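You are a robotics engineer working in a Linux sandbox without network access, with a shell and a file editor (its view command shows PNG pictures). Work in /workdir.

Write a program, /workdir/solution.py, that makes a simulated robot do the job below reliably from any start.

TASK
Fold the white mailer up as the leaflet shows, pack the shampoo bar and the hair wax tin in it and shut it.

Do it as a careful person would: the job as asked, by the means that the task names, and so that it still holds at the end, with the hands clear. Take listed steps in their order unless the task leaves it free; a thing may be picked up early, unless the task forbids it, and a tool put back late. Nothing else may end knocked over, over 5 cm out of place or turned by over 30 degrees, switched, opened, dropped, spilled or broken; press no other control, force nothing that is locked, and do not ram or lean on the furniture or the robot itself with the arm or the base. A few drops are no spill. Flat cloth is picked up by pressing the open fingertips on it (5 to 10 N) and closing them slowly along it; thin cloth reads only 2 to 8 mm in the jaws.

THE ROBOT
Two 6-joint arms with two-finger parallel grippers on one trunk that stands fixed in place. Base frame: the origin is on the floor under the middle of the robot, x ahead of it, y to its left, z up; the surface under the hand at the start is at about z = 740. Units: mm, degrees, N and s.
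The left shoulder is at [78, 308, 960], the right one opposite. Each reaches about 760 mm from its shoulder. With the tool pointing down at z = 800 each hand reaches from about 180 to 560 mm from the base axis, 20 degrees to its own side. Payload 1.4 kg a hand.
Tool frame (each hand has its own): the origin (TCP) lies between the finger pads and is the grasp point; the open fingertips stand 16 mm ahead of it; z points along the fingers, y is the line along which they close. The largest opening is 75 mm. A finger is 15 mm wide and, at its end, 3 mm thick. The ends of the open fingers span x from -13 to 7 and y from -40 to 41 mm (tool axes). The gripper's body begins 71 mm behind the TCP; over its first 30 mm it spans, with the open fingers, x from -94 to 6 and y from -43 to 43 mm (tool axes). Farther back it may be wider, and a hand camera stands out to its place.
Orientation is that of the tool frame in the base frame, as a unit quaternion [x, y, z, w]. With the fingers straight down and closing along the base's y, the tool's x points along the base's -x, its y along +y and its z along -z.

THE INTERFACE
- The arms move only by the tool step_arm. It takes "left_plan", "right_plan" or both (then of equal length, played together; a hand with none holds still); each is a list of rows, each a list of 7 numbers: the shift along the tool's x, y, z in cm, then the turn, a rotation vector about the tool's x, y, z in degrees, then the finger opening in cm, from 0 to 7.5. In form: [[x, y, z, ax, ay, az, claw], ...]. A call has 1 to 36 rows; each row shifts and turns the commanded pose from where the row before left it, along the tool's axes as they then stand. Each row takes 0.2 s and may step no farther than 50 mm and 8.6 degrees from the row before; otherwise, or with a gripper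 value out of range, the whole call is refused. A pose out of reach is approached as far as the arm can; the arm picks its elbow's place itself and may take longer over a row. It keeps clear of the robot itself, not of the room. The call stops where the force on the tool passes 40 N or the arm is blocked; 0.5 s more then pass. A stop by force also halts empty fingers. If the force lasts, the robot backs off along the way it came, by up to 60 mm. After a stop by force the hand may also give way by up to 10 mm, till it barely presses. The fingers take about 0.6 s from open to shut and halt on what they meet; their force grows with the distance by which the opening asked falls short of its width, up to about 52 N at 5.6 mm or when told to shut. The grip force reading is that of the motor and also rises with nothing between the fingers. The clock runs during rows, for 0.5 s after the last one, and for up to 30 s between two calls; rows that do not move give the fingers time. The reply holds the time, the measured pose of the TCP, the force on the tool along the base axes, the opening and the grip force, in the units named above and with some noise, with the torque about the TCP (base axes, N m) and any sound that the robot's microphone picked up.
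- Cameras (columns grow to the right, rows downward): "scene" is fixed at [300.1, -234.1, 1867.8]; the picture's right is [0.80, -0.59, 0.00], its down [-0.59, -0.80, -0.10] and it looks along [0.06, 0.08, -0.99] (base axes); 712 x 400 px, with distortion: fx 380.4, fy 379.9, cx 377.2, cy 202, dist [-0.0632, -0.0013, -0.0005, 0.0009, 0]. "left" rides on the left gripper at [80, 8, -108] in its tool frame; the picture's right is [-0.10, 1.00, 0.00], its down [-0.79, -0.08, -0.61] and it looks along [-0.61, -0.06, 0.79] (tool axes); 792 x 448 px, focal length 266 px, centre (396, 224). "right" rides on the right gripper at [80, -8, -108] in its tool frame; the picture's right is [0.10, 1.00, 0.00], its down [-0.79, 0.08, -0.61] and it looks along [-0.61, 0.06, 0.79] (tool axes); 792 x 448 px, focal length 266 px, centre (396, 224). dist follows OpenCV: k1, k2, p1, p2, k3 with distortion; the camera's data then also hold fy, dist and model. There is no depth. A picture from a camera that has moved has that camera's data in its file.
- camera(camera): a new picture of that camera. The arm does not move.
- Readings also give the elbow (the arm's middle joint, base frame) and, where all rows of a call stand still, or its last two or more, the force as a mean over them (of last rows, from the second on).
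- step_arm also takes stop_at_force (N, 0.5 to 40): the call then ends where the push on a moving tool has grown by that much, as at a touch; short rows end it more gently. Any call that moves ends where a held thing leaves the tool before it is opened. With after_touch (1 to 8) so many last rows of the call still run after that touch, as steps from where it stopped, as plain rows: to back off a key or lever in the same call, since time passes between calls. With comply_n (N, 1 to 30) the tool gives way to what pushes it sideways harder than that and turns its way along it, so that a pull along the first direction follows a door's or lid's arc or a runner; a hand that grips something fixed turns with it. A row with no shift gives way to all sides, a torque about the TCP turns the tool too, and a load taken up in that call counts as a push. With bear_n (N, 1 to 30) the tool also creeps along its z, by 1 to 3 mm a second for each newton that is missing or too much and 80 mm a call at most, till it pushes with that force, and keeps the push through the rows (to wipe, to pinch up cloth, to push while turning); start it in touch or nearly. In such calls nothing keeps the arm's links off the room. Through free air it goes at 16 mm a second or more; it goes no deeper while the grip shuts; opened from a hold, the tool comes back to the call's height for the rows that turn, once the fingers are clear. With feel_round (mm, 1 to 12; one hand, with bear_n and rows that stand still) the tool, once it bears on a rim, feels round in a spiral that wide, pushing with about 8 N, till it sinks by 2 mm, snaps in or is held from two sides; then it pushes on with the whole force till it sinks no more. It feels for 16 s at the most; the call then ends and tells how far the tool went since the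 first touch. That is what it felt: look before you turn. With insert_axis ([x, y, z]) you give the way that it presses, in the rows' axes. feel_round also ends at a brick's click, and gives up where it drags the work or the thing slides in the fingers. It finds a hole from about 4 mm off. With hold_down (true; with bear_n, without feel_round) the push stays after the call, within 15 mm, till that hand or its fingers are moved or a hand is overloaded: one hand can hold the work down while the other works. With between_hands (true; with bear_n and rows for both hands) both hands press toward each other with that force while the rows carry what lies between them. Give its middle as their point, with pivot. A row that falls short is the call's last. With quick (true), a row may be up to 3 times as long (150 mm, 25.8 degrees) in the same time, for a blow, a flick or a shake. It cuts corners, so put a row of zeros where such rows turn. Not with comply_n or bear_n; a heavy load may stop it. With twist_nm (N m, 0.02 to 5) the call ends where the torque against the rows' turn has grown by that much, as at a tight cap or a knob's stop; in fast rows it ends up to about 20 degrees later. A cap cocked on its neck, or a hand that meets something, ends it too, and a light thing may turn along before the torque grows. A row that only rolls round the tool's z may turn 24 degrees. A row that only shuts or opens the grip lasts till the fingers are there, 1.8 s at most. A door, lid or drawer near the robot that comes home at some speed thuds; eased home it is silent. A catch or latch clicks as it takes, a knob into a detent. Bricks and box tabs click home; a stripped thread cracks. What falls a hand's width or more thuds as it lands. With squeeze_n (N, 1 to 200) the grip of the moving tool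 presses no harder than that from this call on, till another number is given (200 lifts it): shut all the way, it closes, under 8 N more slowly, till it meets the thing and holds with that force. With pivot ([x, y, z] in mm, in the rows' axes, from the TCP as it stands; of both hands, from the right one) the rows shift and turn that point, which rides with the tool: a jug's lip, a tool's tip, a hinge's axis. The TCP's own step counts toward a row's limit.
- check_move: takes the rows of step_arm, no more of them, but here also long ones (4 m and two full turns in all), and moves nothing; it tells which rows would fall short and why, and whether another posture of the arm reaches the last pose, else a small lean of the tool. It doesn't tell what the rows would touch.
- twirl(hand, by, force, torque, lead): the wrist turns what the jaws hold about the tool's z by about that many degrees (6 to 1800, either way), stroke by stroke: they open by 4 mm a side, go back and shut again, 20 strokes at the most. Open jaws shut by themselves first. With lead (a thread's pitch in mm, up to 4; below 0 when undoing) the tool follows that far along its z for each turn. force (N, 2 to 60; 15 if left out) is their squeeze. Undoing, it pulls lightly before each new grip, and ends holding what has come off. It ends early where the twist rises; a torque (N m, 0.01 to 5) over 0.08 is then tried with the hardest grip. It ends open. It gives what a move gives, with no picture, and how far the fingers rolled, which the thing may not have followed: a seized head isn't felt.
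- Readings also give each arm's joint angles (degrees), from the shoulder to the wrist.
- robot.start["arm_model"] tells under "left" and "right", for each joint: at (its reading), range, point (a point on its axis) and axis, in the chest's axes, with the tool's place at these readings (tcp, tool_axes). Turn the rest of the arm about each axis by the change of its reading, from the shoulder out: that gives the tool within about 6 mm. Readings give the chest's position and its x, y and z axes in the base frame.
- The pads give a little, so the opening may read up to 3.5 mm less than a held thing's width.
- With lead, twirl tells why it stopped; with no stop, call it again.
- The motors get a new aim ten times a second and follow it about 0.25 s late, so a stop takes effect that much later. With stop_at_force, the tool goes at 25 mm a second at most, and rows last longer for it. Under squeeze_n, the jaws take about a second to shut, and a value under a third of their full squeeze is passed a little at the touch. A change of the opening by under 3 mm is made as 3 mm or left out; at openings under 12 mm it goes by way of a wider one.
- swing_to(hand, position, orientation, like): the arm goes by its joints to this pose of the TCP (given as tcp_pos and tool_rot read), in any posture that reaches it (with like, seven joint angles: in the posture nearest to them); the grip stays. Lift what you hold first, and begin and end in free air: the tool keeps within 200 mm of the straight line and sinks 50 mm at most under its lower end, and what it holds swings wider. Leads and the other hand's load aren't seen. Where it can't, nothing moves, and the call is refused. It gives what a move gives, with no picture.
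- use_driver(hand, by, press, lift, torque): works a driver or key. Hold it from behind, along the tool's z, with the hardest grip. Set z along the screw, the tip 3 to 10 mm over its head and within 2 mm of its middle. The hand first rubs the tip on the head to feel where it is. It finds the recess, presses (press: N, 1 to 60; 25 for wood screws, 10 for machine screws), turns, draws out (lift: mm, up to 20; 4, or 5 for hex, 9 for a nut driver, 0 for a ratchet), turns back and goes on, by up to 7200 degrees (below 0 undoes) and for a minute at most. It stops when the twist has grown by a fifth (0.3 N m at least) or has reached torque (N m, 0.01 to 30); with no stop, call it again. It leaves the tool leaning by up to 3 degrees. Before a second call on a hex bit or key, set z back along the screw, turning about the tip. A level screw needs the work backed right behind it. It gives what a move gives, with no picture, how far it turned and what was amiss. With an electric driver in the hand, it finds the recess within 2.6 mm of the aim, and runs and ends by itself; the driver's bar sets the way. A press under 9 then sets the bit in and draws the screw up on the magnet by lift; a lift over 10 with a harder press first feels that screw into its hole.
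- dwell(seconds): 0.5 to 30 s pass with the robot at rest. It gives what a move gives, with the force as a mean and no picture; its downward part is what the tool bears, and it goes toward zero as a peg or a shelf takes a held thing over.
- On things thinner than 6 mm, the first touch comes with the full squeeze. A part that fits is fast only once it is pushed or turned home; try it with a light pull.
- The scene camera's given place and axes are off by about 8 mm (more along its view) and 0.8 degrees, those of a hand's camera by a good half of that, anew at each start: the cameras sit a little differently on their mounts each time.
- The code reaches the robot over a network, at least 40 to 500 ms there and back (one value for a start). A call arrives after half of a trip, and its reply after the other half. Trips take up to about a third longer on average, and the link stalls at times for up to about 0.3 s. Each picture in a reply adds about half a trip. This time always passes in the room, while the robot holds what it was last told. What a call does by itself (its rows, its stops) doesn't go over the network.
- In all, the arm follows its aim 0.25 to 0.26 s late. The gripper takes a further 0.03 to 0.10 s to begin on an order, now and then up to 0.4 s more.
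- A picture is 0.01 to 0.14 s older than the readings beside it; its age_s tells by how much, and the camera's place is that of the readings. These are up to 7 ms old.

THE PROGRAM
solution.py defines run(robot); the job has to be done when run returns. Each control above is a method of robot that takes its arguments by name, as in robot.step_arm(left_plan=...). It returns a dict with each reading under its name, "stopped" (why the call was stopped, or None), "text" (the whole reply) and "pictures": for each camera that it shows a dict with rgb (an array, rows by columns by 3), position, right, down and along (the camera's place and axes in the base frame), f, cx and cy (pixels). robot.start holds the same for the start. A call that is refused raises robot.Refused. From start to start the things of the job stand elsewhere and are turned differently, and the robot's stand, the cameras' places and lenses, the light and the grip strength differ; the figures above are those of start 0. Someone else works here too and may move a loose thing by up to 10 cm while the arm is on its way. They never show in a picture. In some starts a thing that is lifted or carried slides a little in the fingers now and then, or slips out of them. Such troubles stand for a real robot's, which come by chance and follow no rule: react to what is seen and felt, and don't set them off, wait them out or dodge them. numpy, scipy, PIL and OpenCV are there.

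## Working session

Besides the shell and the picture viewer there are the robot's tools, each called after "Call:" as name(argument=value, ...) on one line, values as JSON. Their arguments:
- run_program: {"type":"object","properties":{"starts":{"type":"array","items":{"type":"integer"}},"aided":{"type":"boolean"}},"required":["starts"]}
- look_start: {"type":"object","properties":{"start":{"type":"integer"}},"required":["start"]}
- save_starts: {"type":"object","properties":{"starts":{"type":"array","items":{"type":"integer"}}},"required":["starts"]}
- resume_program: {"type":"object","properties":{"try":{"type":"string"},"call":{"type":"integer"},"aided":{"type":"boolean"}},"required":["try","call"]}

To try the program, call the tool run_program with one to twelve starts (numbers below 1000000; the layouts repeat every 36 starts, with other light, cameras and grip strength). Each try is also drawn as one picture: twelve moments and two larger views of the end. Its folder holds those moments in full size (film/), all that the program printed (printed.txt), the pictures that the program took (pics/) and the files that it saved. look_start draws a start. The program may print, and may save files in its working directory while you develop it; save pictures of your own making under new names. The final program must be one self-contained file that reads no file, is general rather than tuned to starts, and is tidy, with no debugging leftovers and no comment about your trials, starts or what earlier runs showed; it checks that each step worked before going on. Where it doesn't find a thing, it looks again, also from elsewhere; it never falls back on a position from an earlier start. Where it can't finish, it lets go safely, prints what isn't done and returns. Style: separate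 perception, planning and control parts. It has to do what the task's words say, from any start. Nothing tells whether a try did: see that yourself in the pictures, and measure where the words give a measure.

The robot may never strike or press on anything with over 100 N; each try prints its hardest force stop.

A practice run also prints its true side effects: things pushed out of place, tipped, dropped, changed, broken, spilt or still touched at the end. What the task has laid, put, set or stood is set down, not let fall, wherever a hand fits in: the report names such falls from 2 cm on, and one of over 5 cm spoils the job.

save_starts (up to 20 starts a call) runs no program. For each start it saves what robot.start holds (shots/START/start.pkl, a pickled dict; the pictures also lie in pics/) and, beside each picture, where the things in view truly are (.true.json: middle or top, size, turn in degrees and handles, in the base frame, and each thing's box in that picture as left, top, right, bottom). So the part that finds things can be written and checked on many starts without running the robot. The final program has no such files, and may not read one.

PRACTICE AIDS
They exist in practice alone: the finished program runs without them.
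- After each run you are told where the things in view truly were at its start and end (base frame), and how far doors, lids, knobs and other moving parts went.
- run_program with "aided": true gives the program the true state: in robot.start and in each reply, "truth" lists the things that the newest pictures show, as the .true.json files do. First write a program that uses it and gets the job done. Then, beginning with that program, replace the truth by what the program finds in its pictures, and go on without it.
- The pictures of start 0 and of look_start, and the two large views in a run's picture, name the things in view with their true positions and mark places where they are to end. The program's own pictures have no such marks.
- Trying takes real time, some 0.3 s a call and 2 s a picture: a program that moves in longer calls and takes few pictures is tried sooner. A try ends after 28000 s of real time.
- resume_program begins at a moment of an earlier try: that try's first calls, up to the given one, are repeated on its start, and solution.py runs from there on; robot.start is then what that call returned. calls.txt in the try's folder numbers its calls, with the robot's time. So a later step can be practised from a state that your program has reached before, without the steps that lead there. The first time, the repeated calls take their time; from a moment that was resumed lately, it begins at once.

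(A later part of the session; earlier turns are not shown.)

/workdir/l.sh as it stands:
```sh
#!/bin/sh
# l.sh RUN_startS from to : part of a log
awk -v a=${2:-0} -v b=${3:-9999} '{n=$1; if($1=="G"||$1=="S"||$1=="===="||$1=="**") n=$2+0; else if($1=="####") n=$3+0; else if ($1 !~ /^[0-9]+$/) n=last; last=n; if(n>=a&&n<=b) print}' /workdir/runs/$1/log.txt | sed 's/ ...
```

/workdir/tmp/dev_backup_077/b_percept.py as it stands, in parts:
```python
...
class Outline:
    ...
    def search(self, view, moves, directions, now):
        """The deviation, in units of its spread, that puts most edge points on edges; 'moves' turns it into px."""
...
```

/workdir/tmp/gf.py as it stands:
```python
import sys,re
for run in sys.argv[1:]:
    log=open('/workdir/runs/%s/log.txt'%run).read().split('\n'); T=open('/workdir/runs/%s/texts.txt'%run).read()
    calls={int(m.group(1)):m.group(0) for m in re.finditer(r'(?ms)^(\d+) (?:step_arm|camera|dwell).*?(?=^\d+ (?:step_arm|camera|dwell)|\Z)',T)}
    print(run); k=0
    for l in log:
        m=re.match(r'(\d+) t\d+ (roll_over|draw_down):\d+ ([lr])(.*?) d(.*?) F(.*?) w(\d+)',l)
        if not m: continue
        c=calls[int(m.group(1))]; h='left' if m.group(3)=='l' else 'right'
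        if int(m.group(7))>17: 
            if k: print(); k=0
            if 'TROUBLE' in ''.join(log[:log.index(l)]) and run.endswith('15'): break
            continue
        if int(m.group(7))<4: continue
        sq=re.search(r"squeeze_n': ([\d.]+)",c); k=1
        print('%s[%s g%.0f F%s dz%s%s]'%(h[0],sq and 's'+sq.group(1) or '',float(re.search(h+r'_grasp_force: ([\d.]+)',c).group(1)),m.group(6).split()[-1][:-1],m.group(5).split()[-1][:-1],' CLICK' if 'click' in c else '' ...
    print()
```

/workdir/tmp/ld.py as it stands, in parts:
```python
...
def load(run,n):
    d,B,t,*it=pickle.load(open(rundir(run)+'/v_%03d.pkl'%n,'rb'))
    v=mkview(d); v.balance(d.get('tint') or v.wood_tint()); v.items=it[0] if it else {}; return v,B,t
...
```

```bash
cd /workdir && n=$(grep -m1 "TROUBLE" runs/081_start20/log.txt | awk '{print $3}'); ./l.sh 081_start20 $((n-52)) $((n)) | cut -c1-170; python3 tmp/gf.py 081_start20 081_start8 081_start27 081_start31 081_start25 081_start3 081_start10 | grep .
```

```text
221 t424 release:1369 l[-79 13 12] d[1 1 -1] F[1 1 -1] w30
222 t426 release:1370 l[-80 -16 88] d[0 0 -1] F[1 2 -1] w30
  G 223-224 line_up_ears:1798 ls 0.94/284 0.2s B[418 1 -90] err[4.3 4.7 0.1] 
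225 t434 nudge_back:1786 l[-101 68 97] d[-1 0 1] F[1 -10 0] w0 | back=90
226 t436 nudge_back:1787 l[-169 45 101] d[1 2 3] F[0 4 -1] w0
  G 227-228 nudge_back:1788 ls 0.91/344 0.2s B[419 1 -90] err[4.7 5.1 0.1] 
229 t439 raise_side:1808 l[-236 -18 27] d[2 -3 -1] F[-3 5 -3] w0
  G 230-230 raise_side:1808 l 0.80/227 0.1s B[418 0 -90] err[3.7 3.8 0.4] 
231 t441 raise_side:1808 l[-239 -14 27] d[-1 1 -1] F[-1 2 -2] w0
232 t445 raise_side:1809 r[47 -53 40] d[-3 1 2] F[-3 4 2] w2 | box[412 -5 753 -90 6] outerR=3 back=85
233 t446 get_under:1634 l[-227 -14 9] d[-3 1 2] F[-1 0 1] w0
234 t448 get_under:1634 l[-224 -16 7] d[0 -1 -1] F[0 -1 1] w0
235 t449 get_under:1634 l[-223 -16 7] d[1 -1 -1] F[1 -1 0] w0
236 t450 get_under:1634 l[-223 -15 7] d[1 0 0] F[2 -5 1] w0
237 t453 get_under:1635 l[-193 -14 2] d[0 1 1] F[-1 2 -1] w0
238 t457 raise_side:1811 r[51 -57 31] d[6 -3 -2] F[3 1 24] w2 | box[411 -12 742 -91 0] topL=3 outerL=4
  G 239-239 raise_side:1813 l 0.83/224 0.1s B[415 -7 -90] err[3.6 4.8 0.9] 
240 t463 raise_side:1814 l[-79 -15 115] d[2 0 3] F[0 2 0] w0 | innerL=7 topL=7 outerL=87
241 t467 roll_over:1838 l[-66 -2 59] d[2 -2 1] F[-5 -2 5] w62 | topL=46 innerL=13 outerL=91 feL=95
243 t476 roll_over:1839 r[45 -54 29] d[7 -4 -4] F[2 1 23] w2 | innerL=67 topL=94 feL=89 beL=89
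244 t477 roll_over:1839 l[-70 -1 32] d[4 -1 1] F[-7 -1 1] w20 | beL=92
245 t481 roll_over:1842 l[-75 0 34] d[0 0 1] F[-1 3 0] w12 | topL=73 innerL=101 beL=90
246 t485 roll_over:1842 l[-76 0 35] d[2 0 2] F[1 1 -1] w11 | innerL=114 topL=64
247 t492 draw_down:1852 l[-77 1 35] d[3 1 3] F[-2 -2 2] w14 | topL=74 innerL=98
248 t494 draw_down:1853 l[-79 2 34] d[1 2 2] F[0 1 2] w9 | topL=70 innerL=110
249 t496 draw_down:1854 l[-79 -1 32] d[1 -1 0] F[0 1 13] w9
250 t500 draw_down:1852 l[-77 2 34] d[3 2 2] F[0 -1 0] w14 | innerL=100
251 t502 draw_down:1853 l[-79 2 34] d[1 2 2] F[0 -2 1] w9 | innerL=111
252 t506 draw_down:1854 l[-82 -5 28] d[-2 -5 -4] F[0 0 24] w9
253 t510 draw_down:1852 l[-77 2 35] d[3 2 3] F[-1 -1 1] w14 | innerL=102
254 t513 draw_down:1853 l[-78 1 34] d[2 1 2] F[-2 -3 1] w9 | innerL=110
255 t518 draw_down:1854 l[-82 -6 26] d[-2 -6 -6] F[0 1 24] w9
256 t522 draw_down:1852 l[-77 2 34] d[3 2 2] F[-2 -2 1] w14 | innerL=102
257 t524 draw_down:1853 l[-78 2 34] d[2 2 2] F[-1 0 1] w9 | innerL=111
258 t530 draw_down:1854 l[-83 -7 24] d[-3 -7 -8] F[0 1 27] w9
259 t536 release:1369 l[-76 1 34] d[4 1 2] F[0 0 1] w30 | innerL=88 outerL=88
260 t538 release:1370 l[-79 -38 127] d[1 -1 1] F[-1 0 -4] w30 | innerL=62 topL=53 outerL=52
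261 t540 press_wall:1861 l[-78 7 69] d[1 -1 -3] F[-4 -5 1] w0 | beL=87
  G 262-262 press_wall:1861 l 0.58/151 0.1s B[415 -8 -91] err[3.0 4.2 0.5] innerL=98/62 topL=81/53 outerL=91/52
263 t542 press_wall:1861 l[-77 7 73] d[3 -1 1] F[0 -2 -1] w0
264 t543 press_wall:1861 l[-80 9 72] d[0 1 0] F[0 1 1] w0
265 t547 press_wall:1862 l[-85 -2 55] d[-6 -10 -9] F[-1 -2 21] w0
266 t551 let_go:1363 l[-81 10 78] d[-1 2 2] F[0 1 -1] w0 | beL=93
267 t553 let_go:1364 l[-110 -25 119] d[-1 2 3] F[0 2 -1] w0
268 t557 release:1369 r[40 -52 30] d[2 -2 -3] F[0 0 0] w30 | front=84
269 t559 release:1370 r[59 -54 110] d[0 -3 -3] F[-2 4 -2] w30
270 t562 fold_side:1883 l[-346 -89 178] d[1 0 -2] F[1 -1 -2] w75 r[332 -83 180] d[-1 -1 0] F[-1 -3 -1] w75
  G 271-273 fold_side:1884 slr 0.82/815 2.8s B[416 -6 -91] err[3.6 4.7 0.4] topL=80/55 innerL=98/64
#### TROUBLE 273 Trouble('the left wall is not locked')
081_start20
l[s18 g16 F-0 dz1] l[s18 g21 F-1 dz2] l[ g1 F2 dz3] l[s7 g30 F2 dz2] l[ g31 F13 dz0] l[ g2 F0 dz2] l[s13 g31 F1 dz2] l[ g32 F24 dz-4] l[ g2 F1 dz3] l[s9 g30 F1 dz2] l[ g30 F24 dz-6] l[ g1 F1 dz2] l[s20 g31 F1 dz2] l[ g32 F27 dz-8] 
081_start8
l[s18 g14 F-2 dz0] l[s18 g22 F0 dz1] l[ g0 F0 dz-1] l[s7 g22 F1 dz-1] l[ g23 F15 dz-3] l[ g0 F1 dz-2] l[s13 g11 F1 dz-2] l[ g13 F16 dz-16 CLICK] 
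r[s18 g15 F-0 dz0] r[s18 g22 F-0 dz2] r[ g0 F1 dz1] r[s7 g6 F0 dz1 CLICK] r[ g7 F8 dz-10] 
081_start27
l[s18 g16 F0 dz1] l[s18 g24 F-0 dz2] l[ g2 F1 dz2] l[s7 g9 F1 dz2] l[ g10 F13 dz-1 CLICK] 
r[s18 g14 F-1 dz2] r[s18 g15 F-1 dz2] r[ g0 F1 dz1] r[s7 g4 F-0 dz1] r[ g5 F9 dz-7 CLICK] 
081_start31
l[s18 g11 F0 dz-0] l[s18 g36 F1 dz2] l[ g0 F2 dz1] l[s7 g36 F2 dz1] l[ g36 F14 dz-2] l[ g1 F1 dz1] l[s13 g10 F2 dz1] l[ g13 F19 dz-13 CLICK] 
r[s18 g15 F-1 dz1] r[s18 g14 F-0 dz2] r[ g2 F2 dz2] r[s7 g5 F2 dz2] r[ g7 F9 dz-6 CLICK] 
081_start25
l[s18 g16 F0 dz1] l[s18 g32 F-0 dz2] l[ g1 F1 dz2] l[s7 g6 F2 dz2] l[ g7 F10 dz-3 CLICK] 
r[s18 g15 F-0 dz-0] r[s18 g18 F0 dz2] r[ g0 F1 dz1] r[s7 g28 F0 dz1 CLICK] r[ g29 F13 dz-2] 
081_start3
l[s18 g14 F-1 dz1] l[s18 g18 F0 dz2] l[ g0 F0 dz1] l[s7 g18 F-0 dz1] l[ g19 F14 dz-1] l[ g0 F0 dz0] l[s13 g10 F1 dz0] l[ g12 F12 dz-21 CLICK] 
r[s18 g14 F-1 dz1] r[s18 g15 F-0 dz1] r[ g1 F1 dz1] r[s7 g34 F1 dz1] r[ g34 F13 dz-3] r[ g1 F1 dz1] r[s13 g31 F2 dz1] r[ g31 F23 dz-7] r[ g0 F1 dz-0] r[s9 g25 F-0 dz-1] r[ g25 F23 dz-9] r[ g0 F0 dz-1] r[s20 g25 F0 dz-2] r[ g26 F24 dz-15] 
081_start10
l[s18 g15 F-0 dz1] l[s18 g28 F1 dz2] l[ g0 F1 dz1] l[s7 g18 F1 dz1 CLICK] l[ g18 F14 dz-0] 
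r[s18 g16 F-1 dz0] r[s18 g18 F1 dz2] r[ g0 F1 dz1] r[s7 g18 F1 dz1] r[ g18 F14 dz-1] r[ g2 F0 dz2] r[s13 g31 F1 dz1] r[ g31 F24 dz-6] r[ g1 F1 dz1] r[s9 g8 F2 dz1] r[ g9 F11 dz-25 CLICK] 
```

```bash
cd /workdir && cat > tmp/exp1.py <<'E'
import numpy as np, json
from scipy.spatial.transform import Rotation as Ro
def run(robot):
    P=json.load(open('/workdir/tmp/exp.json'))
    R=Ro.from_quat(robot.start['left_tool_rot']).as_matrix(); p0=np.array(robot.start['left_tcp_pos'])
    def rep(tag,r):
        T={t['name'].replace('white mailer ',''):t.get('now') for t in r.get('truth',[])}
        rot=Ro.from_matrix(Ro.from_quat(r['left_tool_rot']).as_matrix()@R.T).as_rotvec(degrees=True)
        print(tag,np.round(np.array(r['left_tcp_pos'])-p0,1),rot.round(1),r['left_force'],r['left_gripper_width'],r['left_grasp_force'],[T.get(k) for k in ('left outer wall','left wall top','left inner wall')],'CLICK' if 'click' in r['text'] else '',r['stopped'])
    rep('start',robot.start)
    for sq,w,d,a in P:
        v=R.T@np.array(d,float)/10/4; s=R.T@np.array([a,0,0.])/4
        r=robot.step_arm(left_plan=[[*map(float,v),*map(float,s),w]]*4+[[0]*6+[w]]*2,**({'squeeze_n':sq} if sq else {})); rep((sq,w,d,a),r)
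E
cp tmp/exp1.py solution.py; python3 - <<'E'
import json
Z=[0,0,0]
P=[]
for w in (0.95,0.9,0.85,0.8,0.7,0.85,0.85): P+=[[200,1.35,Z,0],[0,w,Z,0]]
P+=[[0,1.35,Z,0],[0,0.6,Z,0]]+[[0,0.6,Z,3]]*5
json.dump(P,open('/workdir/tmp/exp.json','w'))
E
```

```text
(no output)
```

Call:
resume_program(try="077_start15", call=250, aided=true)

```text
start 15: the program ran to its end; ended at 511 s after 21 calls; force stops 0; side effects: order box front is still touched; order box left side is still touched; order box left inner is still touched; picture: runs/082_start15/film.png
truly, at the start (base frame, mm): white mailer middle [325.0, -92.0, 741.0], turned -145.0 degrees; shampoo bar middle [371.0, 112.0, 750.0], turned 48.0 degrees; white mailer inside top [328.0, -96.0, 743.0], turned -145.0 degrees; hair wax tin middle [407.0, -410.0, 749.0], turned -80.0 degrees; white mailer front wall middle [279.0, -25.0, 741.0], turned to 0.0 degrees (shut 90.0, open 0.0); white mailer left front ear middle [364.0, 32.0, 741.0], turned to -0.0 degrees (shut 90.0, open 0.0); white mailer right front ear middle [195.0, -84.0, 741.0], turned to -0.0 degrees (shut 90.0, open 0.0); white mailer left outer wall middle [419.0, -28.0, 741.0], turned to -0.0 degrees (shut 90.0, open 0.0); white mailer left wall top middle [447.0, -9.0, 741.0], turned to -0.0 degrees (shut 90.0, open 0.0); white mailer left inner wall middle [474.0, 10.0, 741.0], turned to -0.0 degrees (shut 90.0, open 0.0); white mailer right outer wall middle [231.0, -157.0, 741.0], turned to -0.0 degrees (shut 90.0, open 0.0); white mailer back wall middle [372.0, -160.0, 741.0], turned to -0.0 degrees (shut 90.0, open 0.0); white mailer left back ear middle [455.0, -101.0, 741.0], turned to 0.0 degrees (shut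 90.0, open 0.0); white mailer right wall top middle [204.0, -176.0, 741.0], turned to -0.0 degrees (shut 90.0, open 0.0); white mailer right inner wall middle [176.0, -195.0, 741.0], turned to -0.0 degrees (shut 90.0, open 0.0); white mailer right back ear middle [287.0, -217.0, 741.0], turned to 0.0 degrees (shut 90.0, open 0.0)
truly, at the end (base frame, mm): white mailer middle [405.0, 1.0, 742.0], turned -90.0 degrees; shampoo bar middle [490.0, 465.0, 750.0], turned 2.0 degrees; white mailer inside top [409.0, 1.0, 743.0], turned -90.0 degrees; hair wax tin middle [495.0, -456.0, 749.0], turned -80.0 degrees; white mailer left inner wall middle [405.0, 77.0, 776.0], turned to 110.6 degrees (shut 90.0, open 0.0); white mailer left outer wall middle [405.0, 83.0, 773.0], turned to 90.4 degrees (shut 90.0, open 0.0); white mailer left wall top middle [405.0, 80.0, 804.0], turned to 69.4 degrees (shut 90.0, open 0.0); white mailer left front ear middle [376.0, 80.0, 771.0], turned to 90.0 degrees (shut 90.0, open 0.0); white mailer left back ear middle [436.0, 80.0, 773.0], turned to 90.0 degrees (shut 90.0, open 0.0); white mailer front wall middle [354.0, 0.0, 772.0], turned to 90.4 degrees (shut 90.0, open 0.0); white mailer right front ear middle [352.0, -102.0, 770.0], turned to -4.7 degrees (shut 90.0, open 0.0); white mailer left lid wing middle [457.0, 94.0, 853.0], turned to 1.2 degrees (shut 90.0, open 0.0); white mailer right outer wall middle [405.0, -114.0, 742.0], turned to 0.8 degrees (shut 90.0, open 0.0); white mailer back wall middle [459.0, 0.0, 772.0], turned to 85.1 degrees (shut 90.0, open 0.0); white mailer lid middle [458.0, 0.0, 852.0], turned to 9.7 degrees (shut 90.0, open 0.0); white mailer right wall top middle [405.0, -147.0, 742.0], turned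 to 1.2 degrees (shut 90.0, open 0.0)
truly, parts that move: white mailer front wall turns from 90 (shut) to 0 (open) degrees: 0 at the start, 0 to 90.4 on the way, 90.4 at the end; white mailer left front ear turns from 90 (shut) to 0 (open) degrees: -0 at the start, -0 to 90 on the way, 90 at the end; white mailer right front ear turns from 90 (shut) to 0 (open) degrees: -0 at the start, -4.7 to -0 on the way, -4.7 at the end; white mailer left outer wall turns from 90 (shut) to 0 (open) degrees: -0 at the start, -0 to 90.4 on the way, 90.4 at the end; white mailer left wall top turns from 90 (shut) to 0 (open) degrees: -0 at the start, -0 to 71 on the way, 69.4 at the end; white mailer left inner wall turns from 90 (shut) to 0 (open) degrees: -0 at the start, -0 to 111.8 on the way, 110.6 at the end; white mailer right outer wall turns from 90 (shut) to 0 (open) degrees: -0 at the start, -0 to 0.9 on the way, 0.8 at the end; white mailer back wall turns from 90 (shut) to 0 (open) degrees: -0 at the start, -0 to 85.5 on the way, 85.1 at the end
start [0. 0. 0.] [0. 0. 0.] [-1.4, 2.1, 2.3] 9.0 25.9 [90.3, 70.9, 109.2]  None
(200, 1.35, [0, 0, 0], 0) [0.1 0.1 0. ] [0. 0. 0.] [-2.3, 2.8, 1.8] 13.8 0.1 [89.8, 69.8, 108.3]  None
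(0, 0.95, [0, 0, 0], 0) [ 0.1 -0.2 -0.8] [ 0.3 -0.1  0.6] [-1.7, 3.8, -0.5] 10.2 2.6 [90.1, 69.3, 109.0]  stopped in row 2 (left hand): the held thing left the tool; the commanded pose is now the measured one
(200, 1.35, [0, 0, 0], 0) [ 0.3 -0.7 -0.6] [-0.  -0.1  0.4] [1.6, -1.0, -0.3] 12.2 2.0 [90.1, 70.2, 105.2]  None
(0, 0.9, [0, 0, 0], 0) [ 0.8  0.8 -1. ] [-0.1 -0.   0.6] [0.5, -0.7, -1.3] 12.2 0.1 [89.8, 69.7, 107.9]  None
(200, 1.35, [0, 0, 0], 0) [ 0.6  0.4 -1.1] [-0.  -0.   0.4] [-1.2, 0.2, 0.8] 13.4 0.1 [89.7, 69.8, 106.9]  None
(0, 0.85, [0, 0, 0], 0) [ 0.2  0.2 -1.3] [ 0.1 -0.   0.5] [-0.1, 0.7, 0.4] 8.6 27.3 [90.3, 69.6, 110.4]  None
(200, 1.35, [0, 0, 0], 0) [ 0.4  0.4 -1.2] [ 0.1 -0.   0.5] [-0.2, 0.1, 0.8] 13.8 0.1 [89.7, 69.7, 106.4]  None
(0, 0.8, [0, 0, 0], 0) [ 0.5  0.5 -1.3] [-0.1  0.   0.6] [-0.8, -0.5, 0.7] 9.0 9.7 [90.3, 69.1, 110.9]  None
(200, 1.35, [0, 0, 0], 0) [-0.1 -0.6 -1.1] [-0.   0.   0.5] [0.5, 0.4, -1.0] 13.4 1.0 [89.5, 71.0, 102.9]  None
(0, 0.7, [0, 0, 0], 0) [ 0.2 -0.3 -1. ] [ 0.1 -0.1  0.5] [0.6, 0.6, 0.0] 8.6 34.8 [90.3, 68.4, 111.6]  None
(200, 1.35, [0, 0, 0], 0) [ 0.5 -1.6 -1. ] [-0.3 -0.1  0.4] [0.6, 0.6, 0.1] 13.8 1.1 [89.4, 70.3, 102.6]  None
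(0, 0.85, [0, 0, 0], 0) [ 0.5 -0.4 -1. ] [-0.  -0.1  0.5] [-0.8, 2.0, -0.5] 8.6 29.1 [90.3, 68.2, 111.8]  None
(200, 1.35, [0, 0, 0], 0) [ 0.3 -1.7 -0.8] [-0.3 -0.   0.4] [-0.4, 1.9, -0.2] 13.8 0.6 [89.4, 70.2, 102.6]  None
(0, 0.85, [0, 0, 0], 0) [ 0.7 -0.8 -0.6] [-0.  -0.1  0.5] [0.4, -0.4, 0.0] 8.6 28.9 [90.3, 68.2, 111.7]  None
(0, 1.35, [0, 0, 0], 0) [ 0.4 -1.9 -0.7] [-0.4 -0.   0.4] [1.1, -1.2, -0.3] 13.8 0.3 [89.4, 70.3, 102.7]  None
(0, 0.6, [0, 0, 0], 0) [ 0.5 -1.  -0.6] [-0.2 -0.   0.4] [-0.9, 1.4, -0.2] 8.6 29.7 [90.3, 68.2, 111.8]  None
(0, 0.6, [0, 0, 0], 3) [ 0.7 -1.4 -0.4] [1.4 0.1 0.5] [-1.2, 2.0, -0.1] 9.0 30.2 [90.4, 69.5, 110.5]  None
(0, 0.6, [0, 0, 0], 3) [ 0.7 -1.5 -0.4] [1.4 0.1 0.5] [-1.4, 4.1, -0.5] 9.0 30.3 [90.4, 69.5, 110.6]  None
(0, 0.6, [0, 0, 0], 3) [ 0.8 -1.5 -0.4] [1.4 0.1 0.5] [-1.4, 3.8, -0.3] 9.0 30.4 [90.4, 69.4, 110.6]  None
(0, 0.6, [0, 0, 0], 3) [ 0.8 -1.5 -0.3] [1.4 0.1 0.5] [-0.7, 4.3, -0.4] 9.0 30.5 [90.4, 69.4, 110.6]  None
(0, 0.6, [0, 0, 0], 3) [ 0.8 -1.5 -0.3] [1.4 0.1 0.5] [-1.2, 2.6, -0.3] 9.0 30.2 [90.4, 69.4, 110.6]  None
```

```bash
cd /workdir && for s in 8 25 10 3 31; do echo "== $s"; grep -E "draw_down|roll_over:1842|heard|release:1369.*(inner|top)|press_wall:1862" runs/081_start$s/log.txt | sed -E 's/^[0-9]+ t[0-9]+ //; s/draw_down:185/dd/; s/roll_over:1842/ro/; s/ (fe|be)[LR]=[0-9]+//g; s/-0([] ])/0\1/g; s/ d\[.*F\[-?[0-9]+ -?[0-9]+ / F/; s/\] w/ w/; s/ \| */ /; s/inner[LR]=/i/; s/top[LR]=/t/; s/ +\*\* [0-9]+ heard://' | tr '\n' ';' ; echo; done
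```

```text
== 8
ro l[-76 1 33] F-2 w14 i94 t76;ro l[-77 0 34] F0 w11 i112 t66;dd2 l[-78 -2 31] F0 w13 i109 t70;dd3 l[-80 -1 31] F1 w9 ;dd4 l[-82 -3 29] F15 w9 ;dd2 l[-79 -1 30] F1 w14 i106;dd3 l[-79 -1 30] F1 w9 i111; click;dd4 l[-85 -8 16] F16 w9 i99 t82;press_wall:1862 l[-87 0 55] F22 w0 t94 i85;ro r[75 1 33] F0 w14 t79 i90;ro r[77 1 35] F0 w11 t68 i110;dd2 r[78 -1 33] F1 w13 i100 t79; click;dd3 r[79 -1 33] F0 w10 ;dd4 r[81 -5 22] F8 w10 t82;release:1369 r[78 -2 28] F-2 w30 i97;press_wall:1862 r[86 -2 57] F22 w0 t94 i85;press_wall:1862 r[85 -1 55] F22 w0 ;
== 25
ro l[-76 -1 34] F0 w12 t73 i100;ro l[-78 0 35] F0 w10 i115 t64;dd2 l[-78 1 34] F1 w14 i101 t72;dd3 l[-79 0 34] F2 w9 i111 t69; click;dd4 l[-80 -1 29] F10 w9 i100 t80;press_wall:1862 l[-86 -1 56] F22 w0 t94 i85;ro r[75 0 33] F0 w14 t79 i90;ro r[76 0 35] F0 w11 t66 i111;dd2 r[77 -1 33] F1 w14 i101 t78; click;dd3 r[79 -1 33] F0 w9 back=89;dd4 r[80 -2 30] F13 w9 ;press_wall:1862 r[85 -2 56] F22 w0 t87 i93;press_wall:1862 r[84 -3 56] F22 w0 ;
== 10
ro l[-76 2 34] F0 w14 t78 i92;ro l[-78 1 35] F1 w10 t67 i112;dd2 l[-79 -1 33] F1 w14 i101 t79; click;dd3 l[-80 0 33] F1 w9 ;dd4 l[-81 -2 32] F14 w9 ;press_wall:1862 l[-86 1 55] F23 w0 t94 i85;ro r[75 0 34] F-1 w15 t81 i88;ro r[77 1 35] F1 w11 t68 i108;dd2 r[78 0 33] F1 w13 ;dd3 r[79 0 33] F1 w9 i111;dd4 r[80 -2 31] F14 w9 ;dd2 r[78 1 34] F0 w12 i104;dd3 r[79 1 33] F1 w9 i110;dd4 r[82 -7 26] F24 w9 ;dd2 r[78 0 33] F1 w14 i100 t72;dd3 r[79 1 33] F2 w9 i111 t69; click;dd4 r[82 -15 7] F11 w9 i95 t85;press_wall:1862 r[85 -5 54] F23 w0 ;press_wall:1862 r[84 -3 55] F22 w0 ;
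== 3
ro l[-76 2 34] F-1 w14 t78 i93;ro l[-77 2 35] F0 w11 t66 i112;dd2 l[-78 -1 33] F0 w13 i109 t70;dd3 l[-79 -1 33] F0 w9 ;dd4 l[-79 -3 31] F14 w9 ;dd2 l[-79 0 32] F0 w14 i106;dd3 l[-79 0 32] F1 w9 i110; click;dd4 l[-81 -11 11] F12 w10 i99 t82 back=88;press_wall:1862 l[-83 -2 55] F22 w0 box[421 -2 741 -89 0] t92 i87;ro r[75 0 34] F-1 w15 t81 i87;ro r[77 0 34] F0 w11 i108 t70;dd2 r[78 1 33] F1 w13 t73 i101;dd3 r[79 1 33] F1 w9 i111 t69;dd4 r[79 -3 29] F13 w9 ;dd2 r[78 0 33] F1 w14 t72 i100;dd3 r[79 1 33] F2 w9 i109;dd4 r[81 -7 25] F23 w9 ;dd2 r[79 0 32] F1 w14 ;dd3 r[79 0 31] F0 w9 ;dd4 r[81 -9 23] F23 w9 ;dd2 r[79 -1 31] F0 w14 i103 t76;dd3 r[80 -1 30] F0 w9 ; click;dd4 r[82 -12 17] F24 w9 i100 t80;press_wall:1862 r[82 -3 54] F22 w0 t94 i85;press_wall:1862 r[84 -4 53] F24 w0 ;
== 31
ro l[-76 1 33] F0 w14 i93 t77;ro l[-79 2 35] F1 w10 i113 t67;dd2 l[-81 1 33] F2 w13 i109 t70;dd3 l[-80 0 33] F2 w8 ;dd4 l[-80 -2 30] F14 w8 ;dd2 l[-79 1 33] F1 w14 i101;dd3 l[-80 1 33] F2 w9 i112; click;dd4 l[-82 -8 19] F19 w10 i99 t81;press_wall:1862 l[-83 -3 56] F22 w0 t86 i94;ro r[75 1 34] F-1 w15 t81 i86;ro r[77 0 35] F0 w11 t70 i107;dd2 r[78 1 34] F2 w14 t74 i98;dd3 r[79 1 34] F2 w9 i110 t70; click;dd4 r[80 -3 26] F9 w10 i99 t82;press_wall:1862 r[83 -4 55] F22 w0 t94 i85;press_wall:1862 r[85 -2 55] F22 w0 ;
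```

```bash
cd /workdir && tail -8 runs/082_start15/calls.txt | cut -c1-400; python3 - <<'E'
import re,glob
for run in sorted(glob.glob('/workdir/runs/08[1]_start*')+glob.glob('/workdir/runs/077_start*')):
    T=open(run+'/texts.txt').read(); out=[]
    for m in re.finditer(r'(?ms)^(\d+) step_arm (\{[^\n]*squeeze_n[^\n]*\}).*?(?=^\d+ (?:step_arm|camera|dwell)|\Z)',T):
        c=m.group(0); h='left' if 'left_plan' in m.group(2) else 'right'; sq=re.search(r"squeeze_n': ([\d.]+)",c).group(1)
        if sq in('12','15','25','30'): out.append('s%s w%.0f g%.0f'%(sq,float(re.search(h+r'_gripper_width: ([\d.]+)',c).group(1)),float(re.search(h+r'_grasp_force: ([\d.]+)',c).group(1))))
    print(run[-11:],'|'.join(out[:9]))
E
```

```text
264 497.1 s step_arm
265 499.2 s step_arm
266 501.2 s step_arm
267 503.1 s step_arm
268 505.0 s step_arm
269 506.8 s step_arm
270 508.7 s step_arm
271 510.6 s step_arm
/077_start0 s12 w52 g14|s15 w11 g0|s25 w3 g27|s30 w3 g31|s30 w2 g51|s12 w51 g12|s12 w51 g11|s30 w2 g41|s30 w2 g52
/077_start1 s12 w51 g13|s12 w51 g13|s15 w3 g11|s25 w3 g50|s30 w3 g30|s30 w2 g33|s12 w51 g13|s12 w51 g13|s30 w2 g53
077_start13 s12 w51 g12|s15 w3 g4|s25 w2 g38|s30 w3 g26|s30 w2 g46|s12 w51 g12|s12 w50 g11|s30 w3 g23|s30 w2 g34
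077_start15 s12 w51 g13|s12 w53 g0|s15 w3 g11|s25 w3 g53|s30 w3 g39|s30 w3 g45|s30 w3 g30
077_start18 
077_start26 s12 w51 g13|s12 w51 g13|s15 w3 g11|s25 w3 g54|s30 w2 g52|s30 w2 g54|s12 w51 g13|s12 w50 g13|s30 w2 g54
077_start29 s12 w51 g15|s12 w51 g14|s15 w8 g1|s25 w2 g59|s30 w2 g59|s30 w2 g30|s12 w51 g14|s12 w51 g13|s30 w2 g30
/077_start5 s12 w51 g12|s12 w51 g13|s12 w51 g13|s12 w50 g12|s15 w8 g0|s25 w3 g28|s30 w2 g50|s30 w2 g54|s12 w51 g14
081_start10 s12 w51 g13|s12 w51 g13|s15 w3 g12|s25 w3 g54|s30 w3 g33|s30 w2 g52|s12 w51 g13|s12 w51 g14|s30 w2 g51
081_start18 s12 w51 g14|s12 w51 g13
081_start20 s12 w51 g12|s12 w51 g14|s15 w2 g11|s25 w2 g51|s30 w2 g34|s30 w2 g31|s30 w2 g32|s30 w3 g27|s30 w2 g33
081_start25 s12 w51 g13|s12 w51 g14|s15 w2 g56|s25 w3 g23|s30 w2 g55|s30 w2 g56|s12 w51 g14|s12 w51 g14|s30 w2 g54
081_start27 s12 w51 g13|s12 w51 g12|s15 w3 g14|s25 w3 g52|s30 w3 g32|s30 w2 g32|s12 w51 g13|s12 w51 g12|s30 w2 g53
/081_start3 s12 w51 g12|s12 w51 g11|s15 w10 g0|s25 w3 g46|s30 w2 g32|s30 w2 g50|s12 w51 g12|s12 w51 g14|s30 w2 g40
081_start31 s12 w51 g14|s12 w50 g14|s15 w8 g0|s25 w3 g60|s30 w2 g60|s30 w2 g60|s12 w51 g15|s12 w50 g14|s30 w2 g59
/081_start8 s12 w51 g14|s12 w51 g14|s15 w5 g0|s25 w3 g46|s30 w3 g36|s30 w2 g58|s12 w51 g14|s12 w51 g14|s30 w2 g58
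```

```bash
cd /workdir && python3 - <<'E'
s=open('tmp/exp1.py').read()
s=s.replace("np.array([a,0,0.])","np.array(a if isinstance(a,list) else [a,0,0.])").replace("r['stopped'])","(r['stopped'] or '')[:50],[l[:150] for l in r['text'].split('\\n') if 'reach' in l or 'short' in l])").replace("[[0]*6+[w]]*2","[[0]*6+[w]]*3")
open('tmp/exp1.py','w').write(s)
import json
Z=[0,0,0]
P=[[0,1.7,Z,0],[0,1.7,Z,[0,0,9]]]
for sq in (7,7,10,10,13,13): P+=[[sq,0,Z,0],[0,1.7,Z,0]]
P+=[[10,0,Z,0]]+[[0,0,[-2,0,-5],0]]*4
json.dump(P,open('/workdir/tmp/exp.json','w'))
E
cp tmp/exp1.py solution.py
```

```text
(no output)
```

Call:
resume_program(try="077_start15", call=250, aided=true)

```text
start 15: the program ran to its end; ended at 507 s after 19 calls; force stops 0; side effects: order box front is still touched; order box left side is still touched; order box left inner is still touched; picture: runs/083_start15/film.png
truly, at the start (base frame, mm): white mailer middle [325.0, -92.0, 741.0], turned -145.0 degrees; shampoo bar middle [371.0, 112.0, 750.0], turned 48.0 degrees; white mailer inside top [328.0, -96.0, 743.0], turned -145.0 degrees; hair wax tin middle [407.0, -410.0, 749.0], turned -80.0 degrees; white mailer front wall middle [279.0, -25.0, 741.0], turned to 0.0 degrees (shut 90.0, open 0.0); white mailer left front ear middle [364.0, 32.0, 741.0], turned to -0.0 degrees (shut 90.0, open 0.0); white mailer right front ear middle [195.0, -84.0, 741.0], turned to -0.0 degrees (shut 90.0, open 0.0); white mailer left outer wall middle [419.0, -28.0, 741.0], turned to -0.0 degrees (shut 90.0, open 0.0); white mailer left wall top middle [447.0, -9.0, 741.0], turned to -0.0 degrees (shut 90.0, open 0.0); white mailer left inner wall middle [474.0, 10.0, 741.0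], turned to -0.0 degrees (shut 90.0, open 0.0); white mailer right outer wall middle [231.0, -157.0, 741.0], turned to -0.0 degrees (shut 90.0, open 0.0); white mailer back wall middle [372.0, -160.0, 741.0], turned to -0.0 degrees (shut 90.0, open 0.0); white mailer left back ear middle [455.0, -101.0, 741.0], turned to 0.0 degrees (shut 90.0, open 0.0); white mailer right wall top middle [204.0, -176.0, 741.0], turned to -0.0 degrees (shut 90.0, open 0.0); white mailer right inner wall middle [176.0, -195.0, 741.0], turned to -0.0 degrees (shut 90.0, open 0.0); white mailer right back ear middle [287.0, -217.0, 741.0], turned to 0.0 degrees (shut 90.0, open 0.0)
truly, at the end (base frame, mm): white mailer middle [404.0, 1.0, 741.0], turned -89.0 degrees; shampoo bar middle [490.0, 465.0, 750.0], turned 2.0 degrees; white mailer inside top [408.0, 1.0, 743.0], turned -89.0 degrees; hair wax tin middle [495.0, -456.0, 749.0], turned -80.0 degrees; white mailer left inner wall middle [403.0, 78.0, 774.0], turned to 104.8 degrees (shut 90.0, open 0.0); white mailer left outer wall middle [402.0, 84.0, 772.0], turned to 90.4 degrees (shut 90.0, open 0.0); white mailer left wall top middle [403.0, 80.0, 803.0], turned to 75.4 degrees (shut 90.0, open 0.0); white mailer left front ear middle [374.0, 80.0, 770.0], turned to 90.0 degrees (shut 90.0, open 0.0); white mailer left back ear middle [434.0, 82.0, 772.0], turned to 90.0 degrees (shut 90.0, open 0.0); white mailer front wall middle [353.0, 0.0, 772.0], turned to 90.5 degrees (shut 90.0, open 0.0); white mailer right front ear middle [353.0, -102.0, 771.0], turned to -4.7 degrees (shut 90.0, open 0.0); white mailer left lid wing middle [455.0, 96.0, 852.0], turned to 1.2 degrees (shut 90.0, open 0.0); white mailer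 right outer wall middle [406.0, -113.0, 742.0], turned to 0.9 degrees (shut 90.0, open 0.0); white mailer back wall middle [458.0, 2.0, 772.0], turned to 84.9 degrees (shut 90.0, open 0.0); white mailer lid middle [457.0, 2.0, 852.0], turned to 9.7 degrees (shut 90.0, open 0.0); white mailer right wall top middle [407.0, -147.0, 743.0], turned to 1.2 degrees (shut 90.0, open 0.0)
truly, parts that move: white mailer front wall turns from 90 (shut) to 0 (open) degrees: 0 at the start, 0 to 90.5 on the way, 90.5 at the end; white mailer left front ear turns from 90 (shut) to 0 (open) degrees: -0 at the start, -0 to 90 on the way, 90 at the end; white mailer right front ear turns from 90 (shut) to 0 (open) degrees: -0 at the start, -4.7 to -0 on the way, -4.7 at the end; white mailer left outer wall turns from 90 (shut) to 0 (open) degrees: -0 at the start, -0 to 90.4 on the way, 90.4 at the end; white mailer left wall top turns from 90 (shut) to 0 (open) degrees: -0 at the start, -0 to 75.4 on the way, 75.4 at the end; white mailer left inner wall turns from 90 (shut) to 0 (open) degrees: -0 at the start, -0 to 111.3 on the way, 104.8 at the end; white mailer right outer wall turns from 90 (shut) to 0 (open) degrees: -0 at the start, -0 to 0.9 on the way, 0.9 at the end; white mailer back wall turns from 90 (shut) to 0 (open) degrees: -0 at the start, -0 to 85.5 on the way, 84.9 at the end
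start [0. 0. 0.] [0. 0. 0.] [-1.4, 2.1, 2.3] 9.0 25.9 [90.3, 70.9, 109.2]   []
(0, 1.7, [0, 0, 0], 0) [0.1 0.1 0. ] [0. 0. 0.] [-2.3, 2.8, 1.8] 16.6 0.1 [89.8, 69.8, 108.3]   []
(0, 1.7, [0, 0, 0], [0, 0, 9]) [-1.6 -0.3 -1.7] [0.  0.1 8.6] [-0.8, 1.8, -0.3] 16.6 0.3 [89.7, 70.4, 106.1]   []
(7, 0, [0, 0, 0], 0) [-2.1 -0.5 -2. ] [0.6 0.4 8.3] [-1.5, 3.0, 0.2] 11.5 21.5 [90.4, 70.7, 109.4]   []
(0, 1.7, [0, 0, 0], 0) [-2.  -1.  -1.8] [0.4 0.2 8.4] [-0.3, 1.4, 0.7] 16.6 0.6 [89.3, 71.2, 100.9]   []
(7, 0, [0, 0, 0], 0) [-2.2 -0.3 -1.8] [0.9 0.3 7.8] [-1.9, 1.6, 1.4] 11.5 6.1 [90.4, 69.7, 110.3]   []
(0, 1.7, [0, 0, 0], 0) [-1.8 -1.  -1.7] [0.4 0.2 8.7] [0.1, 1.6, -0.6] 16.6 2.0 [89.4, 71.8, 100.2]   []
(10, 0, [0, 0, 0], 0) [-2.  -0.2 -1.7] [0.7 0.1 8.6] [-1.2, 1.5, 0.7] 12.2 7.8 [90.4, 68.7, 111.3]   []
(0, 1.7, [0, 0, 0], 0) [-1.7 -1.  -1.5] [0.4 0.3 8.7] [-0.9, 0.7, 0.4] 17.3 1.1 [89.3, 69.8, 101.4]   []
(10, 0, [0, 0, 0], 0) [-2.3 -0.5 -1.7] [0.8 0.2 8.4] [0.5, 0.1, 1.3] 11.8 12.4 [90.4, 70.0, 110.0]   []
(0, 1.7, [0, 0, 0], 0) [-2.1 -1.  -1.7] [0.4 0.3 8.7] [-0.8, 0.6, 0.1] 17.0 0.6 [89.3, 71.7, 100.2]   []
(13, 0, [0, 0, 0], 0) [-2.1 -0.1 -1.7] [0.8 0.3 8.4] [-0.3, -0.3, 1.1] 11.8 10.6 [90.4, 69.2, 110.8]   []
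(0, 1.7, [0, 0, 0], 0) [-2.  -1.  -1.5] [0.5 0.3 8.8] [0.1, 0.8, 0.6] 17.0 1.5 [89.4, 70.1, 101.8]   []
(13, 0, [0, 0, 0], 0) [-2.3  0.  -1.5] [1.  0.4 8.3] [-0.4, -0.1, 1.5] 11.5 12.6 [90.4, 69.8, 110.3]   []
(0, 1.7, [0, 0, 0], 0) [-2.4 -1.  -1.5] [0.6 0.3 8.8] [-0.4, -0.3, -0.8] 16.6 1.2 [89.4, 70.9, 101.4]   []
(10, 0, [0, 0, 0], 0) [-2.2  0.  -1.7] [1.  0.2 8.4] [0.4, -0.7, 0.9] 11.8 11.2 [90.4, 69.8, 110.2]   []
(0, 0, [-2, 0, -5], 0) [-2.4 -0.4 -2.2] [0.9 0.1 8.2] [-0.1, -0.7, 4.6] 11.5 10.5 [90.4, 69.9, 110.2]   []
(0, 0, [-2, 0, -5], 0) [-3.  -1.3 -2.8] [0.9 0.  8.1] [-0.4, -0.6, 7.7] 11.5 10.6 [90.4, 71.3, 108.7]   []
(0, 0, [-2, 0, -5], 0) [-3.6 -1.6 -3.5] [ 1.  -0.4  7.9] [-1.5, 2.0, 9.8] 11.5 10.5 [90.4, 73.9, 106.3]   []
(0, 0, [-2, 0, -5], 0) [-3.8 -2.  -4.2] [ 1.4 -1.   7.8] [-3.1, 2.7, 11.7] 11.8 11.0 [90.4, 75.4, 104.8]   []
```

```bash
cd /workdir && ./l.sh 081_start18 28 62 | cut -c1-150 | grep -v withdraw; echo ...; ./l.sh 081_start18 131 175 | cut -c1-170 | grep -v withdraw
```

```text
28 t30 pick:1514 l[174 131 33] d[1 1 1] F[-1 0 1] w75
29 t32 pick:1515 l[170 142 6] d[2 -1 1] F[0 -1 3] w75
30 t34 pick:1516 l[171 143 6] d[2 0 1] F[0 1 3] w51 | bar[251 317 750 -172 0]
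31 t35 pick:1517 l[170 142 6] d[2 0 1] F[0 1 2] w51
32 t36 pick:1518 l[169 142 22] d[1 0 -1] F[1 -1 -2] w51 | bar[251 316 767 -171 0]
33 t40 set_aside:1524 l[327 56 24] d[-1 0 1] F[-5 9 1] w51 | bar[362 455 768 -180 1]
34 t41 set_aside:1525 l[329 55 6] d[1 -1 1] F[-1 2 5] w51 | bar[364 457 750 -180 0]
35 t43 set_aside:1526 l[328 54 6] d[0 -2 1] F[-2 2 1] w75
36 t44 set_aside:1527 l[332 30 60] d[0 -1 0] F[-2 4 0] w75 MARGIN2
37 t46 set_aside:1528 l[205 67 177] d[1 2 -3] F[1 -4 1] w75
38 t47 look_out:1436 l[203 66 178] d[-1 1 -2] F[0 1 -2] w75 r[-467 -50 180] d[-2 -1 0] F[1 -1 0] w75
  S 39 locate:1483 bar lsr [364 460 180] true [364 457 750 -180 0]
==== 39 t47 make room on the right
40 t48 look_out:1436 l[204 65 180] d[-1 -1 0] F[0 1 0] w75 r[-467 -50 180] d[-2 -1 0] F[0 -1 0] w75
  S 41 locate:1483 tin rsl [350 -279 0] true [348 -280 749 -12 0]
42 t50 pick:1498 r[-404 -57 122] d[-2 1 2] F[-2 3 -1] w75
  S 43 pick:1499 tin rs [349 -277 0] true [348 -280 749 -12 0]
44 t53 pick:1504 r[-401 -49 57] d[2 -3 -1] F[1 -4 -2] w75
  S 45 pick:1505 tin r [351 -277 0] true [348 -280 749 -12 0]
46 t54 pick:1514 r[-400 -53 35] d[0 1 1] F[-1 1 0] w75
47 t56 pick:1515 r[-401 -59 5] d[-1 1 0] F[-1 1 1] w75
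48 t58 pick:1516 r[-402 -59 3] d[-2 1 -2] F[-1 3 1] w51
49 t60 pick:1517 r[-401 -59 4] d[-2 1 -1] F[0 1 0] w51
50 t61 pick:1518 r[-401 -59 24] d[-1 1 1] F[1 -1 -3] w51 | tin[349 -281 769 -12 0]
51 t64 set_aside:1524 r[-558 -217 25] d[1 0 2] F[2 8 0] w51 | tin[480 -463 773 -11 0]
52 t66 set_aside:1525 r[-558 -216 4] d[0 1 -1] F[1 1 1] w51 | tin[479 -462 751 -11 1]
53 t67 set_aside:1526 r[-558 -216 3] d[0 1 -2] F[0 2 0] w75 | tin[479 -462 749 -11 0]
54 t69 set_aside:1527 r[-559 -207 64] d[1 -2 0] F[-1 -2 0] w75
55 t71 set_aside:1528 r[-468 -47 177] d[-3 3 -3] F[-1 -2 0] w75
56 t72 look_out:1436 l[204 64 181] d[-1 -1 1] F[1 1 0] w75 r[-466 -47 180] d[0 2 0] F[1 1 -1] w75
  S 59 locate:1483 tin rsl [483 -458 0] true [479 -462 749 -11 0]
==== 59 t72 slide the blank into place
60 t76 drag:1402 l[100 79 75] d[0 -3 2] F[0 2 0] w24 r[-99 -75 75] d[1 5 2] F[-5 4 0] w25
  G 61-62 drag:1403 lr 0.97/340 0.2s B[360 127 80] err[1.0 3.2 0.3] 
...
  G 131-133 attempt:2021 slr 0.98/478 0.3s B[402 5 5] err[0.2 3.9 0.8] 
134 t204 hold:1358 r[2 -29 15] d[2 -4 0] F[-7 0 2] w26 | box[402 3 742 4 0]
  G 135-135 hold:1358 r 0.92/109 0.1s B[403 8 5] err[0.6 5.3 0.9] 
136 t206 hold:1358 r[-2 -24 12] d[-2 1 -3] F[-5 -1 3] w0
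137 t207 hold:1358 r[2 -25 15] d[2 0 0] F[0 0 -2] w0
138 t208 hold:1358 r[1 -24 15] d[1 1 0] F[2 0 0] w0
139 t211 hold:1359 r[-2 -27 -2] d[-2 -2 -5] F[-1 0 21] w0
140 t215 get_under:1634 l[3 284 12] d[3 4 4] F[-4 1 6] w27
  G 141-141 get_under:1634 l 0.92/130 0.1s B[403 8 5] err[0.7 5.2 0.6] 
142 t216 get_under:1634 l[0 280 7] d[0 0 -1] F[1 2 2] w0
143 t219 get_under:1635 l[2 249 2] d[2 2 0] F[1 4 0] w0
145 t229 raise_back:1674 l[-2 -13 190] d[-2 -7 1] F[-7 4 -1] w0 | back=7
146 t231 raise_back:1675 l[-2 106 187] d[-2 -2 -2] F[-6 0 1] w0 | lid=18
147 t234 raise_back:1676 l[-5 67 48] d[-5 -2 0] F[0 1 2] w0
148 t237 bend:1374 l[-5 7 22] d[-5 -2 -6] F[-6 2 2] w0
150 t248 set_upright:1642 l[-3 74 43] d[-3 -3 -1] F[-2 0 -1] w0
  G 151-152 set_upright:1643 ls 0.98/166 1.5s B[404 8 5] err[1.6 5.0 0.9] beR=-5/0
#### TROUBLE 152 Trouble('the back wall does not stand')
  G 167-169 attempt:2021 slr 0.97/450 0.3s B[403 6 5] err[0.8 3.2 0.7] 
170 t280 hold:1358 r[2 -24 14] d[2 1 -1] F[5 0 -1] w20 | box[402 6 742 5 0]
  G 171-171 hold:1358 r 0.95/112 0.1s B[403 10 5] err[0.5 3.7 1.0] 
172 t281 hold:1358 r[-2 -27 11] d[-2 -2 -4] F[0 -1 3] w0
173 t282 hold:1358 r[-1 -25 14] d[-1 0 -1] F[2 0 -1] w0
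174 t286 hold:1359 r[-3 -27 -2] d[-3 -2 -5] F[-4 -2 23] w0
175 t289 get_under:1634 l[0 282 14] d[0 3 7] F[4 4 2] w33
```

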